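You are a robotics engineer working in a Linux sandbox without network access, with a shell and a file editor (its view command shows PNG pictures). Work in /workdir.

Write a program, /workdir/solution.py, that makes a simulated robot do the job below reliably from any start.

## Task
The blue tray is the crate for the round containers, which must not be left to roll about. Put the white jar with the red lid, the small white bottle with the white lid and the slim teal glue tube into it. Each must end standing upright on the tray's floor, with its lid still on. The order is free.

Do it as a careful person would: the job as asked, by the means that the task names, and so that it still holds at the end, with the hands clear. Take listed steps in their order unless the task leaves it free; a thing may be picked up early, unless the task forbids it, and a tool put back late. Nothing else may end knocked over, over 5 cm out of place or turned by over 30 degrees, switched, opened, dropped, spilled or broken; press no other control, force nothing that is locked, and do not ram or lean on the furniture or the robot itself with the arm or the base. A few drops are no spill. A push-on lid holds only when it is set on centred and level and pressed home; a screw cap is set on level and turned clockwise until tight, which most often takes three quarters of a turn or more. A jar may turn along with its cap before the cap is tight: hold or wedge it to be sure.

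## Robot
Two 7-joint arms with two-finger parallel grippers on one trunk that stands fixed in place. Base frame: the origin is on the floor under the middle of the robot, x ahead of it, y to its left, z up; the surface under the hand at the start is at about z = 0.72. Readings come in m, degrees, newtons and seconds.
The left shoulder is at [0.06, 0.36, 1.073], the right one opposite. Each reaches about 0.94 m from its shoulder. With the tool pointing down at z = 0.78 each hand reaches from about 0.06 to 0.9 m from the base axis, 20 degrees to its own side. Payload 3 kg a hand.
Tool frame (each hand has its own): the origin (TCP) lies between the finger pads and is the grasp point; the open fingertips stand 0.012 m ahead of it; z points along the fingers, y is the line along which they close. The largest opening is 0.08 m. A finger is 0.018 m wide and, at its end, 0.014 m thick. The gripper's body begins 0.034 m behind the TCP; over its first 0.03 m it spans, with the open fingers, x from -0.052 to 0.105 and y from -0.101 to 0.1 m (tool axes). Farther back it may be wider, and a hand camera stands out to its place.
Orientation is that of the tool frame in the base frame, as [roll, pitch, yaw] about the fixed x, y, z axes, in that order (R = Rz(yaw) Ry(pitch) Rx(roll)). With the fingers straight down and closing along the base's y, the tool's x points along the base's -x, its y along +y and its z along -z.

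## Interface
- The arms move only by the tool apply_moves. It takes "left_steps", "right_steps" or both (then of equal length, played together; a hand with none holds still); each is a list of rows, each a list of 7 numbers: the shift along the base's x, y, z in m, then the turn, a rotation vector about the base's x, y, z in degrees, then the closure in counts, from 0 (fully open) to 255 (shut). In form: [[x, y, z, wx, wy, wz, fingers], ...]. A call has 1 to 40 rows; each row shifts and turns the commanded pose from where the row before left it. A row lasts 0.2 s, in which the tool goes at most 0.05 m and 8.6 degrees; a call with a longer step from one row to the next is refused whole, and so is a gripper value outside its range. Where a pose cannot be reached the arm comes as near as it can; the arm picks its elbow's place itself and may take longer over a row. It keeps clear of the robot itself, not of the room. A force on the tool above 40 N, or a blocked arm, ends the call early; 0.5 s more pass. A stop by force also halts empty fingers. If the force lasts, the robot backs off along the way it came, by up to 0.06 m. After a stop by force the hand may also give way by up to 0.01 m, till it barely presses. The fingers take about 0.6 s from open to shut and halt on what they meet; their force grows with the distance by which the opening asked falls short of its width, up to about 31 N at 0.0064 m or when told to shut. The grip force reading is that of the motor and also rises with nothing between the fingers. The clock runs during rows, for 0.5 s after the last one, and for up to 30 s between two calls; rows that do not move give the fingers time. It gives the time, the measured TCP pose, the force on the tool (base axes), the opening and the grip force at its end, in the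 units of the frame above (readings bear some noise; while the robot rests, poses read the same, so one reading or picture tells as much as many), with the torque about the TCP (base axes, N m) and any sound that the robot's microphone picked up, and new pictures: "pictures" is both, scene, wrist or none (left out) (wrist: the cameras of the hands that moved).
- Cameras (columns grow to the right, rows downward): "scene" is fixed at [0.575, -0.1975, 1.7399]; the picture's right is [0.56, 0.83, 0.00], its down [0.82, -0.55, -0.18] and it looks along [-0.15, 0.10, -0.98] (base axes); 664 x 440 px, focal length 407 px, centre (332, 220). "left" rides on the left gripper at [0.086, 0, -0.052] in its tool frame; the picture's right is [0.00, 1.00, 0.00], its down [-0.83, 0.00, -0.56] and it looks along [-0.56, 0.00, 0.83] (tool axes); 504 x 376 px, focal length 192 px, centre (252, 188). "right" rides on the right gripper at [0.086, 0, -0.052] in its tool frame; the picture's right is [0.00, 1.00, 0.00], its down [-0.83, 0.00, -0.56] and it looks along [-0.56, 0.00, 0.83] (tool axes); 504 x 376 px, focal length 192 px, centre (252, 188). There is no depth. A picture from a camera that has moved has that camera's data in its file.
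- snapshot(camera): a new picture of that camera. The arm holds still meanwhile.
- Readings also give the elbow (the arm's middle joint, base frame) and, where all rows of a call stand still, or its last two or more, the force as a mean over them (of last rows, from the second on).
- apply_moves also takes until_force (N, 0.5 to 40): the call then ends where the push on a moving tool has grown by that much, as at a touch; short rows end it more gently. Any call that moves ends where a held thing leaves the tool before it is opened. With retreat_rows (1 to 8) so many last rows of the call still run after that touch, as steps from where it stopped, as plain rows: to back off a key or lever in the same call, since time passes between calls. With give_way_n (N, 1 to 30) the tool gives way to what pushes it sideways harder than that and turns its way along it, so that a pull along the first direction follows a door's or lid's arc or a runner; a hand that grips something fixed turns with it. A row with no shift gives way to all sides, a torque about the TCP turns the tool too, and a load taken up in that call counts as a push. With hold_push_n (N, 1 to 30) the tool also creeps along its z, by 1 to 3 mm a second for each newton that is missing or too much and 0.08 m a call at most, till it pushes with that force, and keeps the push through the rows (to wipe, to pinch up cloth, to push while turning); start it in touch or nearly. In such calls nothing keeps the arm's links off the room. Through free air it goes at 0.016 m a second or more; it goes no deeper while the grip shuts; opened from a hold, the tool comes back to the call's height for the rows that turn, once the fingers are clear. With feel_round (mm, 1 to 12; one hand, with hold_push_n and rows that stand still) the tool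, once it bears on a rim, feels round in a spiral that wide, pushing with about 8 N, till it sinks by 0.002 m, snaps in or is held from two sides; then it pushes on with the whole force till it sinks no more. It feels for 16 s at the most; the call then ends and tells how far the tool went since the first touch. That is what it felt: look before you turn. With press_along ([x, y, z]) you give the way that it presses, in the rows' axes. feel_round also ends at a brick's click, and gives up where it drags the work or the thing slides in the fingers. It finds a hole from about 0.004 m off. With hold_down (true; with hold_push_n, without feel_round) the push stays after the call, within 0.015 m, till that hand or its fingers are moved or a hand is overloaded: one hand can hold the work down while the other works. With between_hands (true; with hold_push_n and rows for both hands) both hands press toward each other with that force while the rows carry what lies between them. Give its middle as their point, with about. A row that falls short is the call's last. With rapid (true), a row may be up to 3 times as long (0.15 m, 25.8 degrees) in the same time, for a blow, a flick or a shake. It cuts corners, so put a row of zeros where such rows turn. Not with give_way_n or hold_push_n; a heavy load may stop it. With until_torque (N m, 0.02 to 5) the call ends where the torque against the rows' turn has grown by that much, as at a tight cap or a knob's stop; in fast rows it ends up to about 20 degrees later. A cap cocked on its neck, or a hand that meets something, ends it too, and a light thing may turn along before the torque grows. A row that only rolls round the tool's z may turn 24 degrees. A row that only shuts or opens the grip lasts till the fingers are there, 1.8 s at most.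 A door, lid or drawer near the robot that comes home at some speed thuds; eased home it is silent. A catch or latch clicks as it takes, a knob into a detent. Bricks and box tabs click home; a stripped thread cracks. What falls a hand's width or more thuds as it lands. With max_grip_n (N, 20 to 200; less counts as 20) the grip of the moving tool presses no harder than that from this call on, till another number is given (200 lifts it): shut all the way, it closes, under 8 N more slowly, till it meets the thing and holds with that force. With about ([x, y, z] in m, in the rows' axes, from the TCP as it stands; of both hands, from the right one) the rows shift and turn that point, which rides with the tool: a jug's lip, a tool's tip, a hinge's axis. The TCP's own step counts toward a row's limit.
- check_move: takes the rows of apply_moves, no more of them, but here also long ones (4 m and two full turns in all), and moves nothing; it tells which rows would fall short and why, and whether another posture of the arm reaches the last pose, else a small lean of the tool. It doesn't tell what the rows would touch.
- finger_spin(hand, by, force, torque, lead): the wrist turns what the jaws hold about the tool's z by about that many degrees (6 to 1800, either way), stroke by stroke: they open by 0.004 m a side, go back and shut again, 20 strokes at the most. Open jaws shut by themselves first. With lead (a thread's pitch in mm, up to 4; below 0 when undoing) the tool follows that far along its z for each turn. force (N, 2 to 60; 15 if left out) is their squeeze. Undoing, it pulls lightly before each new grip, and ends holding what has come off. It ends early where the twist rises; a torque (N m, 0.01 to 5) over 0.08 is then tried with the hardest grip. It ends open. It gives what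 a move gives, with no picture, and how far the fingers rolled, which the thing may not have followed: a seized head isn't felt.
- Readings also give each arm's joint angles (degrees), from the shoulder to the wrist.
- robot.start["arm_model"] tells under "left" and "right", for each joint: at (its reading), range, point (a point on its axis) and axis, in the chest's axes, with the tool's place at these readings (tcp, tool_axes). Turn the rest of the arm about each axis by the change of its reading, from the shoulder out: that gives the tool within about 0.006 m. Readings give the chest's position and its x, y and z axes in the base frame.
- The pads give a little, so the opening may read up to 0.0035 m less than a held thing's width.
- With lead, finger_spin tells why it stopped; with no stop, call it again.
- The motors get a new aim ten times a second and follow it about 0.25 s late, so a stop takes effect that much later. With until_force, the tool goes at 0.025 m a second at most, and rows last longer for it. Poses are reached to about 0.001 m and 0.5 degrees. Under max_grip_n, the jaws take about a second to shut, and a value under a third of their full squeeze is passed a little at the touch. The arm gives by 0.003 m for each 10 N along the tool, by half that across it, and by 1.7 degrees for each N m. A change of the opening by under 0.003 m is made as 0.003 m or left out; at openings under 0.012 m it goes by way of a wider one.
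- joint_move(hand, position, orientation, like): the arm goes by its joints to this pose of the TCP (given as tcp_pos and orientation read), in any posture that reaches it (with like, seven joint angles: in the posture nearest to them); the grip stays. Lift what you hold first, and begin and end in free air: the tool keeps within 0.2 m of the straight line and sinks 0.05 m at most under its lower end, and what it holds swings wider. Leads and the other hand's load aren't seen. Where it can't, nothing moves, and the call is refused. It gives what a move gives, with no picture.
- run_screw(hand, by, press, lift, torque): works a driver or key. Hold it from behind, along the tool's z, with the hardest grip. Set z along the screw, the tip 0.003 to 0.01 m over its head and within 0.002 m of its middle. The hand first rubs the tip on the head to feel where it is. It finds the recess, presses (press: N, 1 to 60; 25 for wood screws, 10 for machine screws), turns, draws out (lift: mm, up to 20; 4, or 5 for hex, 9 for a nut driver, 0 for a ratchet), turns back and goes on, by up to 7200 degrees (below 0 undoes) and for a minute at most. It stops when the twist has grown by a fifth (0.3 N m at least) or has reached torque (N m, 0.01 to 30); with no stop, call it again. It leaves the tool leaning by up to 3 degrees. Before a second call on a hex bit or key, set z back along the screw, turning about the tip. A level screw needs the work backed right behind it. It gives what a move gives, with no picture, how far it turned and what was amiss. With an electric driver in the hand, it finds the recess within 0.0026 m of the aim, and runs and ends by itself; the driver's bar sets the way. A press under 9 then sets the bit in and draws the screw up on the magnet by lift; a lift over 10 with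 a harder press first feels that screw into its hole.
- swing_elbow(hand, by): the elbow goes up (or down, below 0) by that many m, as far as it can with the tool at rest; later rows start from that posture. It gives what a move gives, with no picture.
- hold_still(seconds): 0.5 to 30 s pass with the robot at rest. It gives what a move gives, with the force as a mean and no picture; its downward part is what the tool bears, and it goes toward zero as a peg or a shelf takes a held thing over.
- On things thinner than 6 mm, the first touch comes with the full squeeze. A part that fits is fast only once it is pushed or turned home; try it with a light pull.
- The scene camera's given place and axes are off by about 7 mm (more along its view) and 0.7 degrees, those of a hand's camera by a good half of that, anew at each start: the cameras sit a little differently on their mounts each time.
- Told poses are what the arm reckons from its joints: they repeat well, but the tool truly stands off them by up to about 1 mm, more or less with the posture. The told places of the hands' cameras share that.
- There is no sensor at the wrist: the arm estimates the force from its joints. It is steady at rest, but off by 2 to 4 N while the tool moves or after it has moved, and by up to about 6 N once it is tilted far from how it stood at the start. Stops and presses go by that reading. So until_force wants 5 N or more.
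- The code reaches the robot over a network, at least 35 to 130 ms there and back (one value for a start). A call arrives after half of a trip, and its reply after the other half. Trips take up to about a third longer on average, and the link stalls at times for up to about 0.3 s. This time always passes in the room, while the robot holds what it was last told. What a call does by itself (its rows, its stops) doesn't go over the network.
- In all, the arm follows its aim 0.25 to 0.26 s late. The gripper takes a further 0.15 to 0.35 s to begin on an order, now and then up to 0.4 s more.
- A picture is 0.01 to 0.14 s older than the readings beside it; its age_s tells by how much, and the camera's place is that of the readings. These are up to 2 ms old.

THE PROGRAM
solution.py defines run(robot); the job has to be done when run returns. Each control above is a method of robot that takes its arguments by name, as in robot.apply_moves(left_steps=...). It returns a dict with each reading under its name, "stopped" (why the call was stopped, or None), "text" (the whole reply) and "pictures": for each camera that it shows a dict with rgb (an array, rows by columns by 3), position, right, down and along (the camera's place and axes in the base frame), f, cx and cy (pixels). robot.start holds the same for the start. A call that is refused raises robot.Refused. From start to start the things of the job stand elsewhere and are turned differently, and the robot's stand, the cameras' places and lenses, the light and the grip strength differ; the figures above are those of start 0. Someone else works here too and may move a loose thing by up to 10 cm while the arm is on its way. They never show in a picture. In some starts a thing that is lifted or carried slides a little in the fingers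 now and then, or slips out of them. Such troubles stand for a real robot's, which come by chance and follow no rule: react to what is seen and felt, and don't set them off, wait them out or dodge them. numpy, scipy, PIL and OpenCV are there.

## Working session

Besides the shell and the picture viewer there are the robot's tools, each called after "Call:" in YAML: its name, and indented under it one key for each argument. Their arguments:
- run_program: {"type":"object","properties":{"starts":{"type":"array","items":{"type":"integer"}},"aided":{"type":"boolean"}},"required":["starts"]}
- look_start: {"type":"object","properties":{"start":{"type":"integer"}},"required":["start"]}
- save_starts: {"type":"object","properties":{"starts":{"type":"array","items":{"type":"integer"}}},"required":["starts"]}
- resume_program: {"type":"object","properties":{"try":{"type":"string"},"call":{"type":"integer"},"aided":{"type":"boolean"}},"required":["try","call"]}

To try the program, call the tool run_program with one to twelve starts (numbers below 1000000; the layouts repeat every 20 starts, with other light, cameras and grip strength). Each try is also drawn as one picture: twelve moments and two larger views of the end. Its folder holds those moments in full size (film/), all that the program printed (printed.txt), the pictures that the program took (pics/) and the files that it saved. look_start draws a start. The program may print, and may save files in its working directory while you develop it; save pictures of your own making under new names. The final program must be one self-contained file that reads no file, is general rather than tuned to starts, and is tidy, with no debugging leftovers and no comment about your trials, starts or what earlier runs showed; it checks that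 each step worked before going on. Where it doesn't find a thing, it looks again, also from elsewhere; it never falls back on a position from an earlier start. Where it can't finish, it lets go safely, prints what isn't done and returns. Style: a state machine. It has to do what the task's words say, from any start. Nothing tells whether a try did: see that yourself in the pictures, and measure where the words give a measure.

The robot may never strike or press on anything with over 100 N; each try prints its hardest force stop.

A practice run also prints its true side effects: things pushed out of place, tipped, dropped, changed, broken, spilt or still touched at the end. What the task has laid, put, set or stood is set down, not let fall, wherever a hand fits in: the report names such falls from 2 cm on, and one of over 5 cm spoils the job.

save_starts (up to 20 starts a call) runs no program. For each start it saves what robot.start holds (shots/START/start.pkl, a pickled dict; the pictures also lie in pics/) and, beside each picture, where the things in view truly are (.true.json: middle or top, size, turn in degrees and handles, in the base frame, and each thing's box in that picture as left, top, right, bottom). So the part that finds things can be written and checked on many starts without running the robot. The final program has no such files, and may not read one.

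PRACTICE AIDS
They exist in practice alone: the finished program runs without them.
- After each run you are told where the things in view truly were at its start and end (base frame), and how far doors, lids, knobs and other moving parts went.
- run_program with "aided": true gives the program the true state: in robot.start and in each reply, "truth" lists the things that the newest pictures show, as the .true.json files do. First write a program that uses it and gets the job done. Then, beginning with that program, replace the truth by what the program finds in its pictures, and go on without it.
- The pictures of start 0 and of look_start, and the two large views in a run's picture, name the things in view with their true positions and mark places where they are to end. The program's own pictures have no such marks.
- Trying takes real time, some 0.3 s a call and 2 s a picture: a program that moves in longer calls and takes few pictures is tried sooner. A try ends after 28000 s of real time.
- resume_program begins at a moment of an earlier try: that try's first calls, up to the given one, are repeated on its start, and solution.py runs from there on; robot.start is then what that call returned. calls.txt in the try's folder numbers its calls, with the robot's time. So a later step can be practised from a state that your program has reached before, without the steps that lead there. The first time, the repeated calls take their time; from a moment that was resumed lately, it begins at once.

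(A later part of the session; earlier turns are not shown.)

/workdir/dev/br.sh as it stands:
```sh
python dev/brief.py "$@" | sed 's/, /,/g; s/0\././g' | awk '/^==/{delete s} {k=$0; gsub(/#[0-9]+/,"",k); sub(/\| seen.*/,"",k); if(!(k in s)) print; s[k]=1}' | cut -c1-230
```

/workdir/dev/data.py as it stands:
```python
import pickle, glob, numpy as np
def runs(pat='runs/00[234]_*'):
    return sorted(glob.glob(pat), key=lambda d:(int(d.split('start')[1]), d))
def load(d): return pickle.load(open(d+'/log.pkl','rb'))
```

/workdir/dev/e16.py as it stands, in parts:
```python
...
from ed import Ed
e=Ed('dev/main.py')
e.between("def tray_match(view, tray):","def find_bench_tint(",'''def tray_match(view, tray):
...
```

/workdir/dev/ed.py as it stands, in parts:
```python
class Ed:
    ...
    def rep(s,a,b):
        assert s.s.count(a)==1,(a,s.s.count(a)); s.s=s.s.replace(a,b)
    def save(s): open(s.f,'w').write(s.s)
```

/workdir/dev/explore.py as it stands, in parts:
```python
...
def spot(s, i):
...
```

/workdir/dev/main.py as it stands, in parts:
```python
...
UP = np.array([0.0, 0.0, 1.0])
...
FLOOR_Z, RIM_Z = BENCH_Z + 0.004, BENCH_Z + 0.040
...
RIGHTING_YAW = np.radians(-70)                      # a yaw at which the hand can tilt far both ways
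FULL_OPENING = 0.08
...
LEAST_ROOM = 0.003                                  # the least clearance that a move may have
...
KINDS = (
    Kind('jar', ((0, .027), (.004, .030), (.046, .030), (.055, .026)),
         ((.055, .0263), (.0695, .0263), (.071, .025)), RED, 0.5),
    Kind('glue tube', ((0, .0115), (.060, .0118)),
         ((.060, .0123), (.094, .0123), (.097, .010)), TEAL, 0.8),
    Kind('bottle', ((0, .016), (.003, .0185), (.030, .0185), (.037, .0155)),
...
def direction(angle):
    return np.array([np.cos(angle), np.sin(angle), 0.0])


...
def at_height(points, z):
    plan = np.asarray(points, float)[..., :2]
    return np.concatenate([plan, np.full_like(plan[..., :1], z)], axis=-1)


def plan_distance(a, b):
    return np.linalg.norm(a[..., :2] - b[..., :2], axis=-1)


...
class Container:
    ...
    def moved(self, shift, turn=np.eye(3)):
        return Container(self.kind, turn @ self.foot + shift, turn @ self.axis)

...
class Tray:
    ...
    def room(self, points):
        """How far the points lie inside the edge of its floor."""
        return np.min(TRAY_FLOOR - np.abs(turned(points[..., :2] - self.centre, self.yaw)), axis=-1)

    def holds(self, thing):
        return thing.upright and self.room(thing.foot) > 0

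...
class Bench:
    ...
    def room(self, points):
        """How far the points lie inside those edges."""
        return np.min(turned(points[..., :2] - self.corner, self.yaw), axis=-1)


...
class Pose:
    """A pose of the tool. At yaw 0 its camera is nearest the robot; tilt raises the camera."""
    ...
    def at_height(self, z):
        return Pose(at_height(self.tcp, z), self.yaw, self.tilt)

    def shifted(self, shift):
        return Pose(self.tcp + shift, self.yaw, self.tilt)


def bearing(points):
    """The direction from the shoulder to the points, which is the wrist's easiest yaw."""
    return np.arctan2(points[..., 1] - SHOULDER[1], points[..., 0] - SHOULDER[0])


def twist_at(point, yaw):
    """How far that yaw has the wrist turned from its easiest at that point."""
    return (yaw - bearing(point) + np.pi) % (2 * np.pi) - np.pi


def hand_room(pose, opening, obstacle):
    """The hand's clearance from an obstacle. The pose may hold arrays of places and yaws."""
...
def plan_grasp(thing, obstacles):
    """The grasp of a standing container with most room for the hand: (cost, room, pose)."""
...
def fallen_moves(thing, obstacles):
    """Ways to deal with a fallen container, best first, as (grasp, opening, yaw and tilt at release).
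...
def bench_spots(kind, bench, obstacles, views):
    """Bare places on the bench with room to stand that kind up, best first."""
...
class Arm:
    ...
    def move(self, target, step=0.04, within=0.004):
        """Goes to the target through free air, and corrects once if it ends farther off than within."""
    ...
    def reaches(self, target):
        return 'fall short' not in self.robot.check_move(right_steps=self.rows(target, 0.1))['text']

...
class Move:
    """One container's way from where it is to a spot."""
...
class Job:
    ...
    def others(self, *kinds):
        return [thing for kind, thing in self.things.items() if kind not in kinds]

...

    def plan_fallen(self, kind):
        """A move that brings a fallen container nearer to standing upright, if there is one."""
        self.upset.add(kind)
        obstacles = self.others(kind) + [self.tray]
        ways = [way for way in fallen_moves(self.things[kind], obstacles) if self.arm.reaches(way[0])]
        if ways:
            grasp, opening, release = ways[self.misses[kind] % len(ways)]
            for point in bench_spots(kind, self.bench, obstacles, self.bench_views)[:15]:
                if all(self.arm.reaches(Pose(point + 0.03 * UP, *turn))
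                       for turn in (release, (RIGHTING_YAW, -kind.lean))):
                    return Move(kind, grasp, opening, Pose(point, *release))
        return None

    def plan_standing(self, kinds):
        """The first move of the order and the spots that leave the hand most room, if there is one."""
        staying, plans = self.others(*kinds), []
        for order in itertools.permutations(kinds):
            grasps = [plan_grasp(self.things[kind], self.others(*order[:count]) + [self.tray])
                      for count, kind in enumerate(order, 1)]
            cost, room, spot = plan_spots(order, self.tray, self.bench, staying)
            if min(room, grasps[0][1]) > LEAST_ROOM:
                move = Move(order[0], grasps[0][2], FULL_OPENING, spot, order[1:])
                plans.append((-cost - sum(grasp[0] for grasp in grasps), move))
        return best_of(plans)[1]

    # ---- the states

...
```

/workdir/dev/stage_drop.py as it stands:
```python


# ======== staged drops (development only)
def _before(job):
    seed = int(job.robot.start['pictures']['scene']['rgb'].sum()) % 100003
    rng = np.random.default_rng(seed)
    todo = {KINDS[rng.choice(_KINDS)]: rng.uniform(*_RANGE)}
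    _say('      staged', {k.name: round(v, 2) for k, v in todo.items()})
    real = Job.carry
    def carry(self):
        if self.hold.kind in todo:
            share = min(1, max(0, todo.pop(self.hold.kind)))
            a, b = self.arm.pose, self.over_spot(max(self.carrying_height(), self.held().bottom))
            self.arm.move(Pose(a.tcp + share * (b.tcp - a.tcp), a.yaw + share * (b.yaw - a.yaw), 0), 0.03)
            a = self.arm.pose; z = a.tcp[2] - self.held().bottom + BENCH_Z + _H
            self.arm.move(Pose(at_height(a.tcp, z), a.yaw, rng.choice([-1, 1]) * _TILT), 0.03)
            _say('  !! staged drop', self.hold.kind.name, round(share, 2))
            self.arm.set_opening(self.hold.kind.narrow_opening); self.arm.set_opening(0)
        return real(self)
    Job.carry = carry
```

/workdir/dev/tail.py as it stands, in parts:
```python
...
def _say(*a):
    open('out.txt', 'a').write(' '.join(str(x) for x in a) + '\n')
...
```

View /workdir/dev/a.png

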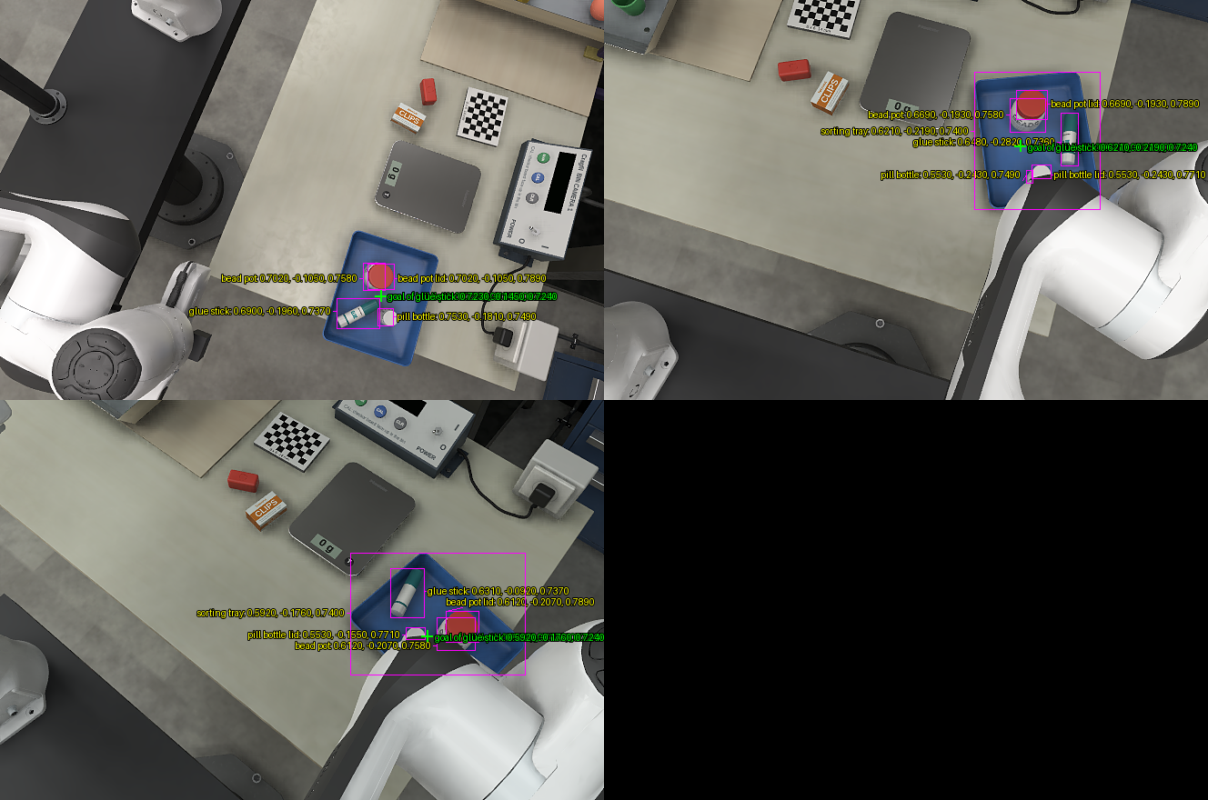

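```bash
cd /workdir && cat > dev/t20.py <<'E'
import sys; sys.path.insert(0,'dev')
from main import *
J,G,B=KINDS
cases={59:(Tray(np.array([.723,-.145]),np.radians(182.3)),[.69,-.196],[.67,.745],[.702,-.105],[.753,-.181]),
60:(Tray(np.array([.621,-.219]),np.radians(112.2)),[.648,-.282],[1,.02],[.669,-.193],[.553,-.243]),
64:(Tray(np.array([.592,-.176]),np.radians(170.5)),[.631,-.092],[1,.06],[.612,-.207],[.553,-.155])}
for s,(tray,m,a,j,b) in cases.items():
    a=np.array([*a,0.]);a/=np.linalg.norm(a)
    th=Container(G,at_height(m,FLOOR_Z+G.radius)-a*G.height/2,a)
    obs={'tray':tray,'jar':Container(J,at_height(j,FLOOR_Z),UP),'bottle':Container(B,at_height(b,FLOOR_Z),UP)}
    print(s,'floor room',round(float(tray.room(th.grip_point)),3))
    h=np.arctan2(a[1],a[0])
    for yaw,tilt in ((h+np.pi,-G.lean),(h+np.pi,0),(h,0)):
        p=Pose(th.grip_point,yaw,tilt)
        print('   ',round(np.degrees(twist_at(th.middle,yaw))),round(np.degrees(tilt)),{k:round(float(hand_room(p,G.narrow_opening,o)),3) for k,o in obs.items()})
E
python dev/t20.py
```

```text
59 floor room 0.059
    -147 -20 {'tray': -0.005, 'jar': -0.03, 'bottle': -0.018}
    -147 0 {'tray': 0.012, 'jar': -0.03, 'bottle': -0.011}
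    33 0 {'tray': 0.012, 'jar': -0.014, 'bottle': -0.011}
60 floor room 0.018
    174 -20 {'tray': -0.005, 'jar': -0.03, 'bottle': 0.05}
    174 0 {'tray': -0.005, 'jar': -0.03, 'bottle': 0.032}
    -6 0 {'tray': -0.005, 'jar': -0.03, 'bottle': -0.011}
64 floor room 0.023
    158 -20 {'tray': -0.005, 'jar': -0.014, 'bottle': 0.039}
    158 0 {'tray': -0.005, 'jar': -0.017, 'bottle': 0.02}
    -22 0 {'tray': -0.005, 'jar': -0.017, 'bottle': -0.011}
```

```bash
cd /workdir && cp dev/main.py dev/main_v2.py && cat dev/ed.py && python - <<'E'
import sys; sys.path.insert(0,'dev')
from ed import Ed
e=Ed('dev/main.py')
e.rep('''    def plan_fallen(self, kind):
        """A move that brings a fallen container nearer to standing upright, if there is one."""
        self.upset.add(kind)
        obstacles = self.others(kind) + [self.tray]
        ways = [way for way in fallen_moves(self.things[kind], obstacles) if self.arm.reaches(way[0])]
        if ways:
            grasp, opening, release = ways[self.misses[kind] % len(ways)]
            for point in bench_spots(kind, self.bench, obstacles, self.bench_views)[:15]:
                if all(self.arm.reaches(Pose(point + 0.03 * UP, *turn))
                       for turn in (release, (RIGHTING_YAW, -kind.lean))):
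                    return Move(kind, grasp, opening, Pose(point, *release))
        return None
''','''    def plan_fallen(self, kind):
        """A move that brings a fallen container nearer to standing upright, if there is one."""
        self.upset.add(kind)
        obstacles = self.others(kind) + [self.tray]
        ways = [way for way in fallen_moves(self.things[kind], obstacles) if self.arm.reaches(way[0])]
        if not ways:
            return self.plan_clearing(self.things[kind])
        grasp, opening, release = ways[self.misses[kind] % len(ways)]
        for point in bench_spots(kind, self.bench, obstacles, self.bench_views)[:15]:
            if all(self.arm.reaches(Pose(point + 0.03 * UP, *turn))
                   for turn in (release, (RIGHTING_YAW, -kind.lean))):
                return Move(kind, grasp, opening, Pose(point, *release))
        return None

    def plan_clearing(self, fallen):
        """A move that takes a standing container out of the way to a fallen one, if one is in it."""
        for blocked, opening, _ in fallen_moves(fallen, [self.tray]):
            for thing in self.others(fallen.kind):
                if thing.upright and hand_room(blocked, opening, thing) <= 0:
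                    obstacles = self.others(thing.kind) + [self.tray]
                    _, room, grasp = plan_grasp(thing, obstacles)
                    for point in bench_spots(thing.kind, self.bench, obstacles, self.bench_views):
                        if room > LEAST_ROOM and plan_distance(point, fallen.middle) > 0.18:
                            return Move(thing.kind, grasp, FULL_OPENING, Pose(point, bearing(point)))
        return None
''')
e.save()
E
cat > dev/stage_move.py <<'E'


# ======== staged belief errors (development only)
def _before(job):
    seed = int(job.robot.start['pictures']['scene']['rgb'].sum()) % 100003
    rng = np.random.default_rng(seed)
    left = {'approach': [int(rng.integers(3))], 'grasp': [int(rng.integers(3))], 'carry': [int(rng.integers(3))]}
    count = Counter()
    def pick(self, thing):
        for _ in range(200):
            d = direction(rng.uniform(0, 6.3)) * rng.uniform(0.03, 0.10)
            p = thing.foot + d
            if self.bench.room(p) > 0.03 and p[0] < 0.56 and self.tray.room(p) < -0.06 and all(plan_distance(p, o.foot) > 0.09 for o in self.others(thing.kind)):
                return d
        return np.zeros(3)
    def wrap(name):
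        real = getattr(Job, name)
        def g(self):
            n = count[name]; count[name] += 1
            if n in left[name] and name in _MODES:
                if name == 'carry':
                    d = direction(rng.uniform(1.6, 4.7)) * rng.uniform(0.02, 0.10)
                    for k, t in list(self.things.items()):
                        if self.tray.holds(t): self.things[k] = t.moved(d)
                    self.tray = Tray(self.tray.centre + d[:2], self.tray.yaw + rng.uniform(-.2, .2))
                    self.move.spot = self.move.spot.shifted(d)
                else:
                    k = self.move.kind; d = pick(self, self.things[k])
                    self.things[k] = self.things[k].moved(d); self.move.grasp = self.move.grasp.shifted(d)
                _say('  !! staged error', name, self.move.kind.name, np.round(d, 3))
            return real(self)
        setattr(Job, name, g)
    for name in left: wrap(name)
E
(cat dev/main.py dev/tail.py dev/stage_move.py; echo "_MODES=('approach','carry')") > solution.py; python -c "import ast;ast.parse(open('solution.py').read())"
```

```text
class Ed:
    def __init__(s,f): s.f=f; s.s=open(f).read()
    def between(s,a,b,new):
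        i=s.s.index(a); j=s.s.index(b,i); s.s=s.s[:i]+new+s.s[j:]
    def rep(s,a,b):
        assert s.s.count(a)==1,(a,s.s.count(a)); s.s=s.s.replace(a,b)
    def save(s): open(s.f,'w').write(s.s)
```

Call:
run_program:
  starts: [65,66,67,68,69,70]
  aided: true

```text
start 65: the program ran to its end; ended at 651 s after 389 calls; force stops 0; side effects: none; picture: runs/015_start65/film.png
truly, at the start (base frame, m): bead pot middle [0.431, 0.137, 0.754], turned -90.0 degrees; sorting tray top [0.786, -0.153, 0.724], turned 175.0 degrees; pill bottle middle [0.431, -0.013, 0.745], turned -90.0 degrees; glue stick middle [0.348, -0.135, 0.768], turned 120.0 degrees; bead pot lid middle [0.431, 0.137, 0.785], turned -90.0 degrees; clip box middle [0.605, 0.228, 0.733], turned -10.0 degrees; long toy block middle [0.63, 0.31, 0.735], turned -65.0 degrees; kitchen scale tare button middle [0.614, 0.03, 0.739], slid to -0.0 (shut 0.0, open 0.002); kitchen scale middle [0.7, 0.085, 0.729], turned -90.0 degrees; pill bottle lid middle [0.431, -0.013, 0.767], turned -90.0 degrees; checker board middle [0.775, 0.3, 0.725], turned -86.0 degrees; sorting tray middle [0.786, -0.153, 0.74], turned 175.0 degrees; CAL button middle [0.922, 0.18, 0.771], slid to -0.0 (shut 0.0, open 0.002); SCAN button middle [0.922, 0.23, 0.771], slid to -0.0 (shut 0.0, open 0.002); CLR button middle [0.922, 0.13, 0.771], slid to -0.0 (shut 0.0, open 0.002)
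truly, at the end (base frame, m): bead pot middle [0.761, -0.196, 0.758], turned 105.0 degrees; sorting tray top [0.786, -0.153, 0.724], turned 175.0 degrees; pill bottle middle [0.803, -0.119, 0.749], turned -135.0 degrees; glue stick middle [0.746, -0.08, 0.772], turned 0.0 degrees
truly, parts that move: kitchen scale tare button slides from 0 (shut) to 2 (open) mm: -0 at the start, -0 to -0 on the way, -0 at the end; CAL button slides from 0 (shut) to 2 (open) mm: -0 at the start, -0 to -0 on the way, -0 at the end; SCAN button slides from 0 (shut) to 2 (open) mm: -0 at the start, -0 to -0 on the way, -0 at the end; CLR button slides from 0 (shut) to 2 (open) mm: -0 at the start, -0 to -0 on the way, -0 at the end; console power switch turns from -22 (shut) to 22 (open) degrees: -22 at the start, -22 to -22 on the way, -22 at the end
lift was interrupted: stopped in row 5 (right hand): the held thing left the tool; the commanded pose is now the measured one
survey was interrupted: the jar has left the fingers
carry was interrupted: stopped in row 4 (right hand): the held thing left the tool; the commanded pose is now the measured one
carry was interrupted: stopped in row 15 (right hand): the held thing left the tool; the commanded pose is now the measured one
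lift was interrupted: stopped in row 5 (right hand): the held thing left the tool; the commanded pose is now the measured one
carry was interrupted: stopped in row 9 (right hand): the held thing left the tool; the commanded pose is now the measured one
lift was interrupted: stopped in row 5 (right hand): the held thing left the tool; the commanded pose is now the measured one
lift was interrupted: stopped in row 4 (right hand): the held thing left the tool; the commanded pose is now the measured one
Done: all three containers stand in the tray.

start 66: the program ran to its end; ended at 222 s after 122 calls; force stops 0; side effects: none; picture: runs/015_start66/film.png
truly, at the start (base frame, m): bead pot middle [0.481, 0.137, 0.754], turned -90.0 degrees; sorting tray top [0.769, -0.175, 0.724], turned -73.0 degrees; pill bottle middle [0.481, -0.013, 0.745], turned -90.0 degrees; glue stick middle [0.448, -0.248, 0.768], turned 67.0 degrees; bead pot lid middle [0.481, 0.137, 0.785], turned -90.0 degrees; pill bottle lid middle [0.481, -0.013, 0.767], turned -90.0 degrees; kitchen scale tare button middle [0.664, 0.03, 0.739], slid to -0.0 (shut 0.0, open 0.002); clip box middle [0.655, 0.228, 0.733], turned -10.0 degrees; kitchen scale middle [0.75, 0.085, 0.729], turned -90.0 degrees; long toy block middle [0.68, 0.31, 0.735], turned -65.0 degrees; checker board middle [0.825, 0.3, 0.725], turned -86.0 degrees; sorting tray middle [0.769, -0.175, 0.74], turned -73.0 degrees
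truly, at the end (base frame, m): bead pot middle [0.814, -0.158, 0.758], turned -90.0 degrees; sorting tray top [0.769, -0.175, 0.724], turned -73.0 degrees; pill bottle middle [0.703, -0.199, 0.749], turned -75.0 degrees; glue stick middle [0.765, -0.213, 0.772], turned 86.0 degrees; pill bottle lid middle [0.703, -0.199, 0.771], turned -75.0 degrees
truly, parts that move: kitchen scale tare button slides from 0 (shut) to 2 (open) mm: -0 at the start, -0 to -0 on the way, -0 at the end; console power switch turns from -22 (shut) to 22 (open) degrees: -22 at the start, -22 to -22 on the way, -22 at the end; CLR button slides from 0 (shut) to 2 (open) mm: -0 at the start, -0 to -0 on the way, -0 at the end; CAL button slides from 0 (shut) to 2 (open) mm: -0 at the start, -0 to -0 on the way, -0 at the end; SCAN button slides from 0 (shut) to 2 (open) mm: -0 at the start, -0 to -0 on the way, -0 at the end
Done: all three containers stand in the tray.

start 67: the program ran to its end; ended at 252 s after 138 calls; force stops 0; side effects: none; picture: runs/015_start67/film.png
truly, at the start (base frame, m): bead pot middle [0.481, 0.187, 0.754], turned -90.0 degrees; sorting tray top [0.805, -0.129, 0.724], turned -95.0 degrees; pill bottle middle [0.481, 0.037, 0.745], turned -90.0 degrees; glue stick middle [0.386, -0.167, 0.768], turned -124.0 degrees; kitchen scale tare button middle [0.664, 0.08, 0.739], slid to -0.0 (shut 0.0, open 0.002); bead pot lid middle [0.481, 0.187, 0.785], turned -90.0 degrees; kitchen scale middle [0.75, 0.135, 0.729], turned -90.0 degrees; clip box middle [0.655, 0.278, 0.733], turned -10.0 degrees; long toy block middle [0.68, 0.36, 0.735], turned -65.0 degrees; pill bottle lid middle [0.481, 0.037, 0.767], turned -90.0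 degrees; checker board middle [0.825, 0.35, 0.725], turned -86.0 degrees; CLR button middle [0.972, 0.18, 0.771], slid to -0.0 (shut 0.0, open 0.002); console power switch middle [0.981, 0.105, 0.792], turned to -22.0 degrees (shut -22.0, open 22.0); CAL button middle [0.972, 0.23, 0.771], slid to -0.0 (shut 0.0, open 0.002); SCAN button middle [0.972, 0.28, 0.771], slid to -0.0 (shut 0.0, open 0.002); sorting tray middle [0.805, -0.129, 0.74], turned -95.0 degrees
truly, at the end (base frame, m): bead pot middle [0.777, -0.093, 0.758], turned 180.0 degrees; sorting tray top [0.805, -0.129, 0.724], turned -95.0 degrees; pill bottle middle [0.803, -0.17, 0.749], turned -62.0 degrees; glue stick middle [0.725, -0.168, 0.772], turned -90.0 degrees
truly, parts that move: kitchen scale tare button slides from 0 (shut) to 2 (open) mm: -0 at the start, -0 to -0 on the way, -0 at the end; CLR button slides from 0 (shut) to 2 (open) mm: -0 at the start, -0 to -0 on the way, -0 at the end; console power switch turns from -22 (shut) to 22 (open) degrees: -22 at the start, -22 to -22 on the way, -22 at the end; CAL button slides from 0 (shut) to 2 (open) mm: -0 at the start, -0 to -0 on the way, -0 at the end; SCAN button slides from 0 (shut) to 2 (open) mm: -0 at the start, -0 to -0 on the way, -0 at the end
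lift was interrupted: stopped in row 4 (right hand): the held thing left the tool; the commanded pose is now the measured one
Done: all three containers stand in the tray.

start 68: the program ran to its end; ended at 226 s after 126 calls; force stops 0; side effects: none; picture: runs/015_start68/film.png
truly, at the start (base frame, m): bead pot middle [0.431, 0.087, 0.754], turned -90.0 degrees; sorting tray top [0.685, -0.205, 0.724], turned -89.0 degrees; pill bottle middle [0.431, -0.063, 0.745], turned -90.0 degrees; glue stick middle [0.384, -0.045, 0.768], turned 158.0 degrees; clip box middle [0.605, 0.178, 0.733], turned -10.0 degrees; long toy block middle [0.63, 0.26, 0.735], turned -65.0 degrees; bead pot lid middle [0.431, 0.087, 0.785], turned -90.0 degrees; kitchen scale middle [0.7, 0.035, 0.729], turned -90.0 degrees; kitchen scale tare button middle [0.614, -0.02, 0.739], slid to -0.0 (shut 0.0, open 0.002); checker board middle [0.775, 0.25, 0.725], turned -86.0 degrees; sorting tray middle [0.685, -0.205, 0.74], turned -89.0 degrees; pill bottle lid middle [0.431, -0.063, 0.767], turned -90.0 degrees; SCAN button middle [0.922, 0.18, 0.771], slid to -0.0 (shut 0.0, open 0.002); CAL button middle [0.922, 0.13, 0.771], slid to -0.0 (shut 0.0, open 0.002); CLR button middle [0.922, 0.08, 0.771], slid to -0.0 (shut 0.0, open 0.002); console power switch middle [0.931, 0.005, 0.792], turned to -22.0 degrees (shut -22.0, open 22.0)
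truly, at the end (base frame, m): bead pot middle [0.682, -0.222, 0.758], turned -59.0 degrees; sorting tray top [0.685, -0.205, 0.724], turned -89.0 degrees; pill bottle middle [0.61, -0.212, 0.749], turned -138.0 degrees; glue stick middle [0.743, -0.166, 0.772], turned 174.0 degrees; pill bottle lid middle [0.61, -0.212, 0.771], turned -138.0 degrees; bead pot lid middle [0.682, -0.222, 0.789], turned -59.0 degrees; sorting tray middle [0.685, -0.205, 0.74], turned -89.0 degrees
truly, parts that move: kitchen scale tare button slides from 0 (shut) to 2 (open) mm: -0 at the start, -0 to -0 on the way, -0 at the end; SCAN button slides from 0 (shut) to 2 (open) mm: -0 at the start, -0 to -0 on the way, -0 at the end; CAL button slides from 0 (shut) to 2 (open) mm: -0 at the start, -0 to -0 on the way, -0 at the end; CLR button slides from 0 (shut) to 2 (open) mm: -0 at the start, -0 to -0 on the way, -0 at the end; console power switch turns from -22 (shut) to 22 (open) degrees: -22 at the start, -22 to -22 on the way, -22 at the end
Done: all three containers stand in the tray.

start 69: the program ran to its end; ended at 222 s after 122 calls; force stops 0; side effects: none; picture: runs/015_start69/film.png
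truly, at the start (base frame, m): bead pot middle [0.431, 0.137, 0.754], turned -90.0 degrees; sorting tray top [0.592, -0.169, 0.724], turned 95.0 degrees; pill bottle middle [0.431, -0.013, 0.745], turned -90.0 degrees; glue stick middle [0.417, -0.066, 0.768], turned 66.0 degrees; kitchen scale middle [0.7, 0.085, 0.729], turned -90.0 degrees; kitchen scale tare button middle [0.614, 0.03, 0.739], slid to -0.0 (shut 0.0, open 0.002); clip box middle [0.605, 0.228, 0.733], turned -10.0 degrees; bead pot lid middle [0.431, 0.137, 0.785], turned -90.0 degrees; long toy block middle [0.63, 0.31, 0.735], turned -65.0 degrees; sorting tray middle [0.592, -0.169, 0.74], turned 95.0 degrees; checker board middle [0.775, 0.3, 0.725], turned -86.0 degrees; CLR button middle [0.922, 0.13, 0.771], slid to -0.0 (shut 0.0, open 0.002); console power switch middle [0.931, 0.055, 0.792], turned to -22.0 degrees (shut -22.0, open 22.0); CAL button middle [0.922, 0.18, 0.771], slid to -0.0 (shut 0.0, open 0.002); SCAN button middle [0.922, 0.23, 0.771], slid to -0.0 (shut 0.0, open 0.002); pill bottle lid middle [0.431, -0.013, 0.767], turned -90.0 degrees
truly, at the end (base frame, m): bead pot middle [0.649, -0.172, 0.758], turned -93.0 degrees; sorting tray top [0.592, -0.169, 0.724], turned 95.0 degrees; pill bottle middle [0.522, -0.179, 0.749], turned -26.0 degrees; glue stick middle [0.595, -0.121, 0.772], turned -25.0 degrees; pill bottle lid middle [0.522, -0.179, 0.771], turned -26.0 degrees; bead pot lid middle [0.649, -0.172, 0.789], turned -93.0 degrees; sorting tray middle [0.592, -0.169, 0.74], turned 95.0 degrees
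truly, parts that move: kitchen scale tare button slides from 0 (shut) to 2 (open) mm: -0 at the start, -0 to -0 on the way, -0 at the end; CLR button slides from 0 (shut) to 2 (open) mm: -0 at the start, -0 to -0 on the way, -0 at the end; console power switch turns from -22 (shut) to 22 (open) degrees: -22 at the start, -22 to -22 on the way, -22 at the end; CAL button slides from 0 (shut) to 2 (open) mm: -0 at the start, -0 to -0 on the way, -0 at the end; SCAN button slides from 0 (shut) to 2 (open) mm: -0 at the start, -0 to -0 on the way, -0 at the end
Done: all three containers stand in the tray.

start 70: the program ran to its end; ended at 209 s after 126 calls; force stops 0; side effects: none; picture: runs/015_start70/film.png
truly, at the start (base frame, m): bead pot middle [0.431, 0.137, 0.754], turned -90.0 degrees; sorting tray top [0.596, -0.153, 0.724], turned -172.0 degrees; pill bottle middle [0.431, -0.013, 0.745], turned -90.0 degrees; glue stick middle [0.39, -0.148, 0.768], turned -37.0 degrees; kitchen scale middle [0.7, 0.085, 0.729], turned -90.0 degrees; clip box middle [0.605, 0.228, 0.733], turned -10.0 degrees; sorting tray middle [0.596, -0.153, 0.74], turned -172.0 degrees; kitchen scale tare button middle [0.614, 0.03, 0.739], slid to -0.0 (shut 0.0, open 0.002); pill bottle lid middle [0.431, -0.013, 0.767], turned -90.0 degrees; bead pot lid middle [0.431, 0.137, 0.785], turned -90.0 degrees; long toy block middle [0.63, 0.31, 0.735], turned -65.0 degrees; checker board middle [0.775, 0.3, 0.725], turned -86.0 degrees; CLR button middle [0.922, 0.13, 0.771], slid to -0.0 (shut 0.0, open 0.002); CAL button middle [0.922, 0.18, 0.771], slid to -0.0 (shut 0.0, open 0.002); console power switch middle [0.931, 0.055, 0.792], turned to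 -22.0 degrees (shut -22.0, open 22.0); SCAN button middle [0.922, 0.23, 0.771], slid to -0.0 (shut 0.0, open 0.002)
truly, at the end (base frame, m): bead pot middle [0.631, -0.112, 0.758], turned -98.0 degrees; sorting tray top [0.596, -0.153, 0.724], turned -172.0 degrees; pill bottle middle [0.551, -0.19, 0.749], turned -56.0 degrees; glue stick middle [0.542, -0.096, 0.772], turned -49.0 degrees; pill bottle lid middle [0.551, -0.19, 0.771], turned -56.0 degrees; bead pot lid middle [0.631, -0.112, 0.789], turned -98.0 degrees; sorting tray middle [0.596, -0.153, 0.74], turned -172.0 degrees
truly, parts that move: kitchen scale tare button slides from 0 (shut) to 2 (open) mm: -0 at the start, -0 to -0 on the way, -0 at the end; CLR button slides from 0 (shut) to 2 (open) mm: -0 at the start, -0 to -0 on the way, -0 at the end; CAL button slides from 0 (shut) to 2 (open) mm: -0 at the start, -0 to -0 on the way, -0 at the end; console power switch turns from -22 (shut) to 22 (open) degrees: -22 at the start, -22 to -22 on the way, -22 at the end; SCAN button slides from 0 (shut) to 2 (open) mm: -0 at the start, -0 to -0 on the way, -0 at the end
Done: all three containers stand in the tray.
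```

```bash
cd /workdir && sh dev/br.sh runs/015_start65; grep -n "left the tool\|heard" runs/015_start65/out.txt | cut -c1-260
```

```text
== runs/015_start65
   PREP SURV
   #6 bead[.431,.137,.754] glue[.348,-.135,.768] pill[.431,-.013,.745] | seen glu(.75,[.35,-.14],'up')bot(.71,[.43,-.01],'up')jar(.8,[.43,.14],'up')
   PLAN APPR:bot#6 GRAS LIFT !!staged error carry bottle [-.058  . CARR SURV
   #15 bead[.431,.137,.754] glue[.348,-.135,.768] pill[.379,.02,1.03] | seen glu(.74,[.35,-.14],'up')jar(.8,[.43,.14],'up')
   PLAN CARR SET_ RELE SURV
   #20 bead[.431,.137,.754] glue[.348,-.135,.768] pill[.803,-.119,.749] | seen glu(.75,[.35,-.14],'up')bot(.85,[.8,-.12],'up')jar(.8,[.43,.14],'up')
   PLAN !!staged error approach jar [-.064  . APPR:jar#20 SURV
   PLAN APPR:jar#25 GRAS LIFT !!stopped in row 5 (right hand): the he RECO SURV !!the jar has left the fingers RECO SURV
   #33 bead[.414,.274,.757]/180 glue[.348,-.135,.768] pill[.803,-.119,.749] | seen jar(.59,[.41,.28],-180)glu(.73,[.35,-.14],'up')bot(.86,[.8,-.12],'up')
   PLAN APPR:jar#33 GRAS LIFT CARR SET_ RELE SURV
   #41 bead[.453,.123,.75]/97 glue[.348,-.135,.768] pill[.803,-.119,.749] | seen jar(.69,[.46,.1],113)glu(.75,[.35,-.14],'up')bot(.86,[.8,-.12],'up')
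   #49 bead[.454,.151,.754] glue[.348,-.135,.768] pill[.803,-.119,.749] | seen jar(.76,[.45,.15],'up')glu(.75,[.35,-.14],'up')bot(.86,[.8,-.12],'up')
   #58 bead[.761,-.196,.758] glue[.348,-.135,.768] pill[.803,-.119,.749] | seen jar(.87,[.76,-.2],'up')glu(.75,[.35,-.14],'up')bot(.86,[.8,-.12],'up')
   PLAN APPR:glu#58 GRAS LIFT CARR !!stopped in row 4 (right hand): the he RECO SURV
   #66 bead[.761,-.196,.758] glue[.432,-.186,.733]/90 pill[.803,-.119,.749] | seen jar(.88,[.76,-.2],'up')glu(.79,[.42,-.14],-72)bot(.86,[.8,-.12],'up')
   PLAN APPR:glu#66 GRAS LIFT CARR !!stopped in row 15 (right hand): the h RECO SURV
   #73 bead[.761,-.196,.758] glue[.392,-.076,.733]/90 pill[.803,-.119,.749] | seen jar(.87,[.76,-.2],'up')glu(.82,[.43,-.05],-151)bot(.86,[.8,-.12],'up')
   PLAN APPR:glu#73 GRAS LIFT !!stopped in row 5 (right hand): the he RECO SURV
   #79 bead[.761,-.196,.758] glue[.408,-.098,.733]/90 pill[.803,-.119,.749] | seen jar(.87,[.76,-.2],'up')glu(.82,[.45,-.07],-148)bot(.86,[.8,-.12],'up')
   PLAN APPR:glu#79 GRAS LIFT CARR !!stopped in row 9 (right hand): the he RECO SURV
   #86 bead[.761,-.196,.758] glue[.374,-.048,.733]/90 pill[.803,-.119,.749] | seen jar(.88,[.76,-.2],'up')glu(.82,[.42,-.04],-169)bot(.86,[.8,-.12],'up')
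   #92 bead[.761,-.196,.758] glue[.375,-.048,.733]/90 pill[.803,-.119,.749] | seen jar(.87,[.76,-.2],'up')glu(.82,[.42,-.04],-168)bot(.86,[.8,-.12],'up')
   PLAN APPR:glu#92 GRAS LIFT CARR SET_ RELE SURV
   #100 bead[.761,-.196,.758] glue[.423,.124,.768] pill[.803,-.119,.749] | seen jar(.87,[.76,-.2],'up')glu(.77,[.42,.13],'up')bot(.86,[.8,-.12],'up')
   PLAN APPR:glu#100 GRAS LIFT !!stopped in row 4 (right hand): the he RECO SURV
   #107 bead[.761,-.196,.758] glue[.422,.125,.768] pill[.803,-.119,.749] | seen jar(.87,[.76,-.2],'up')glu(.77,[.42,.13],'up')bot(.86,[.8,-.12],'up')
   #114 bead[.761,-.196,.758] glue[.746,-.08,.772] pill[.803,-.119,.749] | seen jar(.87,[.76,-.2],'up')glu(.88,[.74,-.08],'up')bot(.86,[.8,-.12],'up')
   FINI
205:     apply 5 t 142.4 [0.4298, 0.137, 0.8551] [180.0, 0.0, -176.1] gap 0.0491 F [0.2, -0.5, -0.1] stopped in row 5 (right hand): the held thing left the tool; the commanded pose is now the measured one 
206:  !! stopped in row 5 (right hand): the held thing left the tool; the commanded pose is now the measured one
458:     apply 14 t 343.1 [0.4576, -0.1201, 0.883] [-179.5, -0.4, 164.5] gap 0.0 F [0.3, 0.9, 0.6] stopped in row 4 (right hand): the held thing left the tool; the commanded pose is now the measured one ['heard: thud']
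459:  !! stopped in row 4 (right hand): the held thing left the tool; the commanded pose is now the measured one
512:     apply 29 t 385.6 [0.4289, -0.0421, 0.8656] [-179.7, -23.6, -158.7] gap 0.0 F [-0.1, -1.5, 0.8] stopped in row 15 (right hand): the held thing left the tool; the commanded pose is now the measured one 
513:  !! stopped in row 15 (right hand): the held thing left the tool; the commanded pose is now the measured one
561:     apply 6 t 421.5 [0.3842, -0.0807, 0.8115] [-179.7, 20.2, -150.8] gap 0.0 F [0.7, 0.3, -0.4] stopped in row 5 (right hand): the held thing left the tool; the commanded pose is now the measured one 
562:  !! stopped in row 5 (right hand): the held thing left the tool; the commanded pose is now the measured one
615:     apply 20 t 462.5 [0.4103, -0.0129, 0.8635] [-179.7, -16.1, 170.9] gap 0.0 F [0.4, -0.6, 0.4] stopped in row 9 (right hand): the held thing left the tool; the commanded pose is now the measured one 
616:  !! stopped in row 9 (right hand): the held thing left the tool; the commanded pose is now the measured one
664:     apply 6 t 498.6 [0.3655, -0.0479, 0.8164] [-180.0, 20.2, -169.0] gap 0.0 F [1.0, -0.7, 0.6] stopped in row 5 (right hand): the held thing left the tool; the commanded pose is now the measured one 
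665:  !! stopped in row 5 (right hand): the held thing left the tool; the commanded pose is now the measured one
778:     apply 5 t 588.1 [0.4213, 0.1244, 0.8616] [180.0, 0.4, -176.5] gap 0.0 F [-0.7, -0.5, 1.0] stopped in row 4 (right hand): the held thing left the tool; the commanded pose is now the measured one 
779:  !! stopped in row 4 (right hand): the held thing left the tool; the commanded pose is now the measured one
```

```bash
cd /workdir && grep -h "staged error\|spotcheck False" runs/015_start*/out.txt; cat dev/slips.py
```

```text
  !! staged error carry bottle [-0.058  0.022  0.   ]
      spotcheck False 0.13 0.93 [ 59. -23.] 1.0 1626
  !! staged error approach jar [-0.064  0.001  0.   ]
  !! staged error carry jar [-0.044  0.026  0.   ]
      spotcheck False 0.35 0.9 [ 14. -35.] 1.0 2437
  !! staged error approach bottle [ 0.012 -0.052  0.   ]
  !! staged error carry jar [-0.024 -0.082  0.   ]
      spotcheck False 0.11 0.88 [27. 85.] 0.99 2497
  !! staged error approach glue tube [0.053 0.011 0.   ]
  !! staged error approach bottle [ 0.029 -0.033  0.   ]
  !! staged error carry jar [-0.061 -0.005  0.   ]
      spotcheck False 0.43 0.92 [62.  4.] 0.41 2366
  !! staged error approach jar [ 0.051 -0.012  0.   ]
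  !! staged error carry jar [-0.065  0.075  0.   ]
      spotcheck False 0.06 0.92 [ 37. -79.] 0.99 2517
  !! staged error approach glue tube [0.034 0.083 0.   ]
  !! staged error carry glue tube [-0.023 -0.018  0.   ]
      spotcheck False 0.41 0.89 [27. 17.] 1.0 616
import sys; sys.path.insert(0,'dev')
from data import *
N={'jar':'bead pot','glue tube':'glue stick','bottle':'pill bottle'}
for d in sorted(sum([glob.glob(p) for p in sys.argv[1:]],[])):
    log=load(d); out=[]; ref=None
    for i,(tag,rep,T) in enumerate(log):
        st=tag.split()[0]
        if st in('grasp','lift','carry','set_down'):
            k=tag[len(st)+1:]; t=T[N[k]]; off=np.array(t['centre'])-rep['right_tcp_pos']
            if st=='grasp': ref=off; t0=t['tilt']; continue
            if abs(rep['right_orientation'][1])<25 and rep['right_finger_gap']>.01:
                if abs(off[2]-ref[2])>.0025 or abs(t['tilt']-t0)>6: out.append(f"{k[:3]}{'L' if t0>20 else ''} {st[:4]}#{i} {(ref[2]-off[2])*1000:.0f}mm t{t['tilt']}")
                ref=off; t0=t['tilt']
    n=open(d+'/out.txt').read().count('!! stopped')
    if out or n: print(d[5:],out,'outs',n)
```

```bash
cd /workdir && grep "^_RANGE" runs/013_start59/solution.py; (cat dev/main.py dev/tail.py dev/stage_drop.py; grep "^_RANGE" runs/013_start59/solution.py) > solution.py
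```

```text
_RANGE=(0.95,1.2); _KINDS=[0,1,1,2,2]; _H=0.06; _TILT=0.4
```

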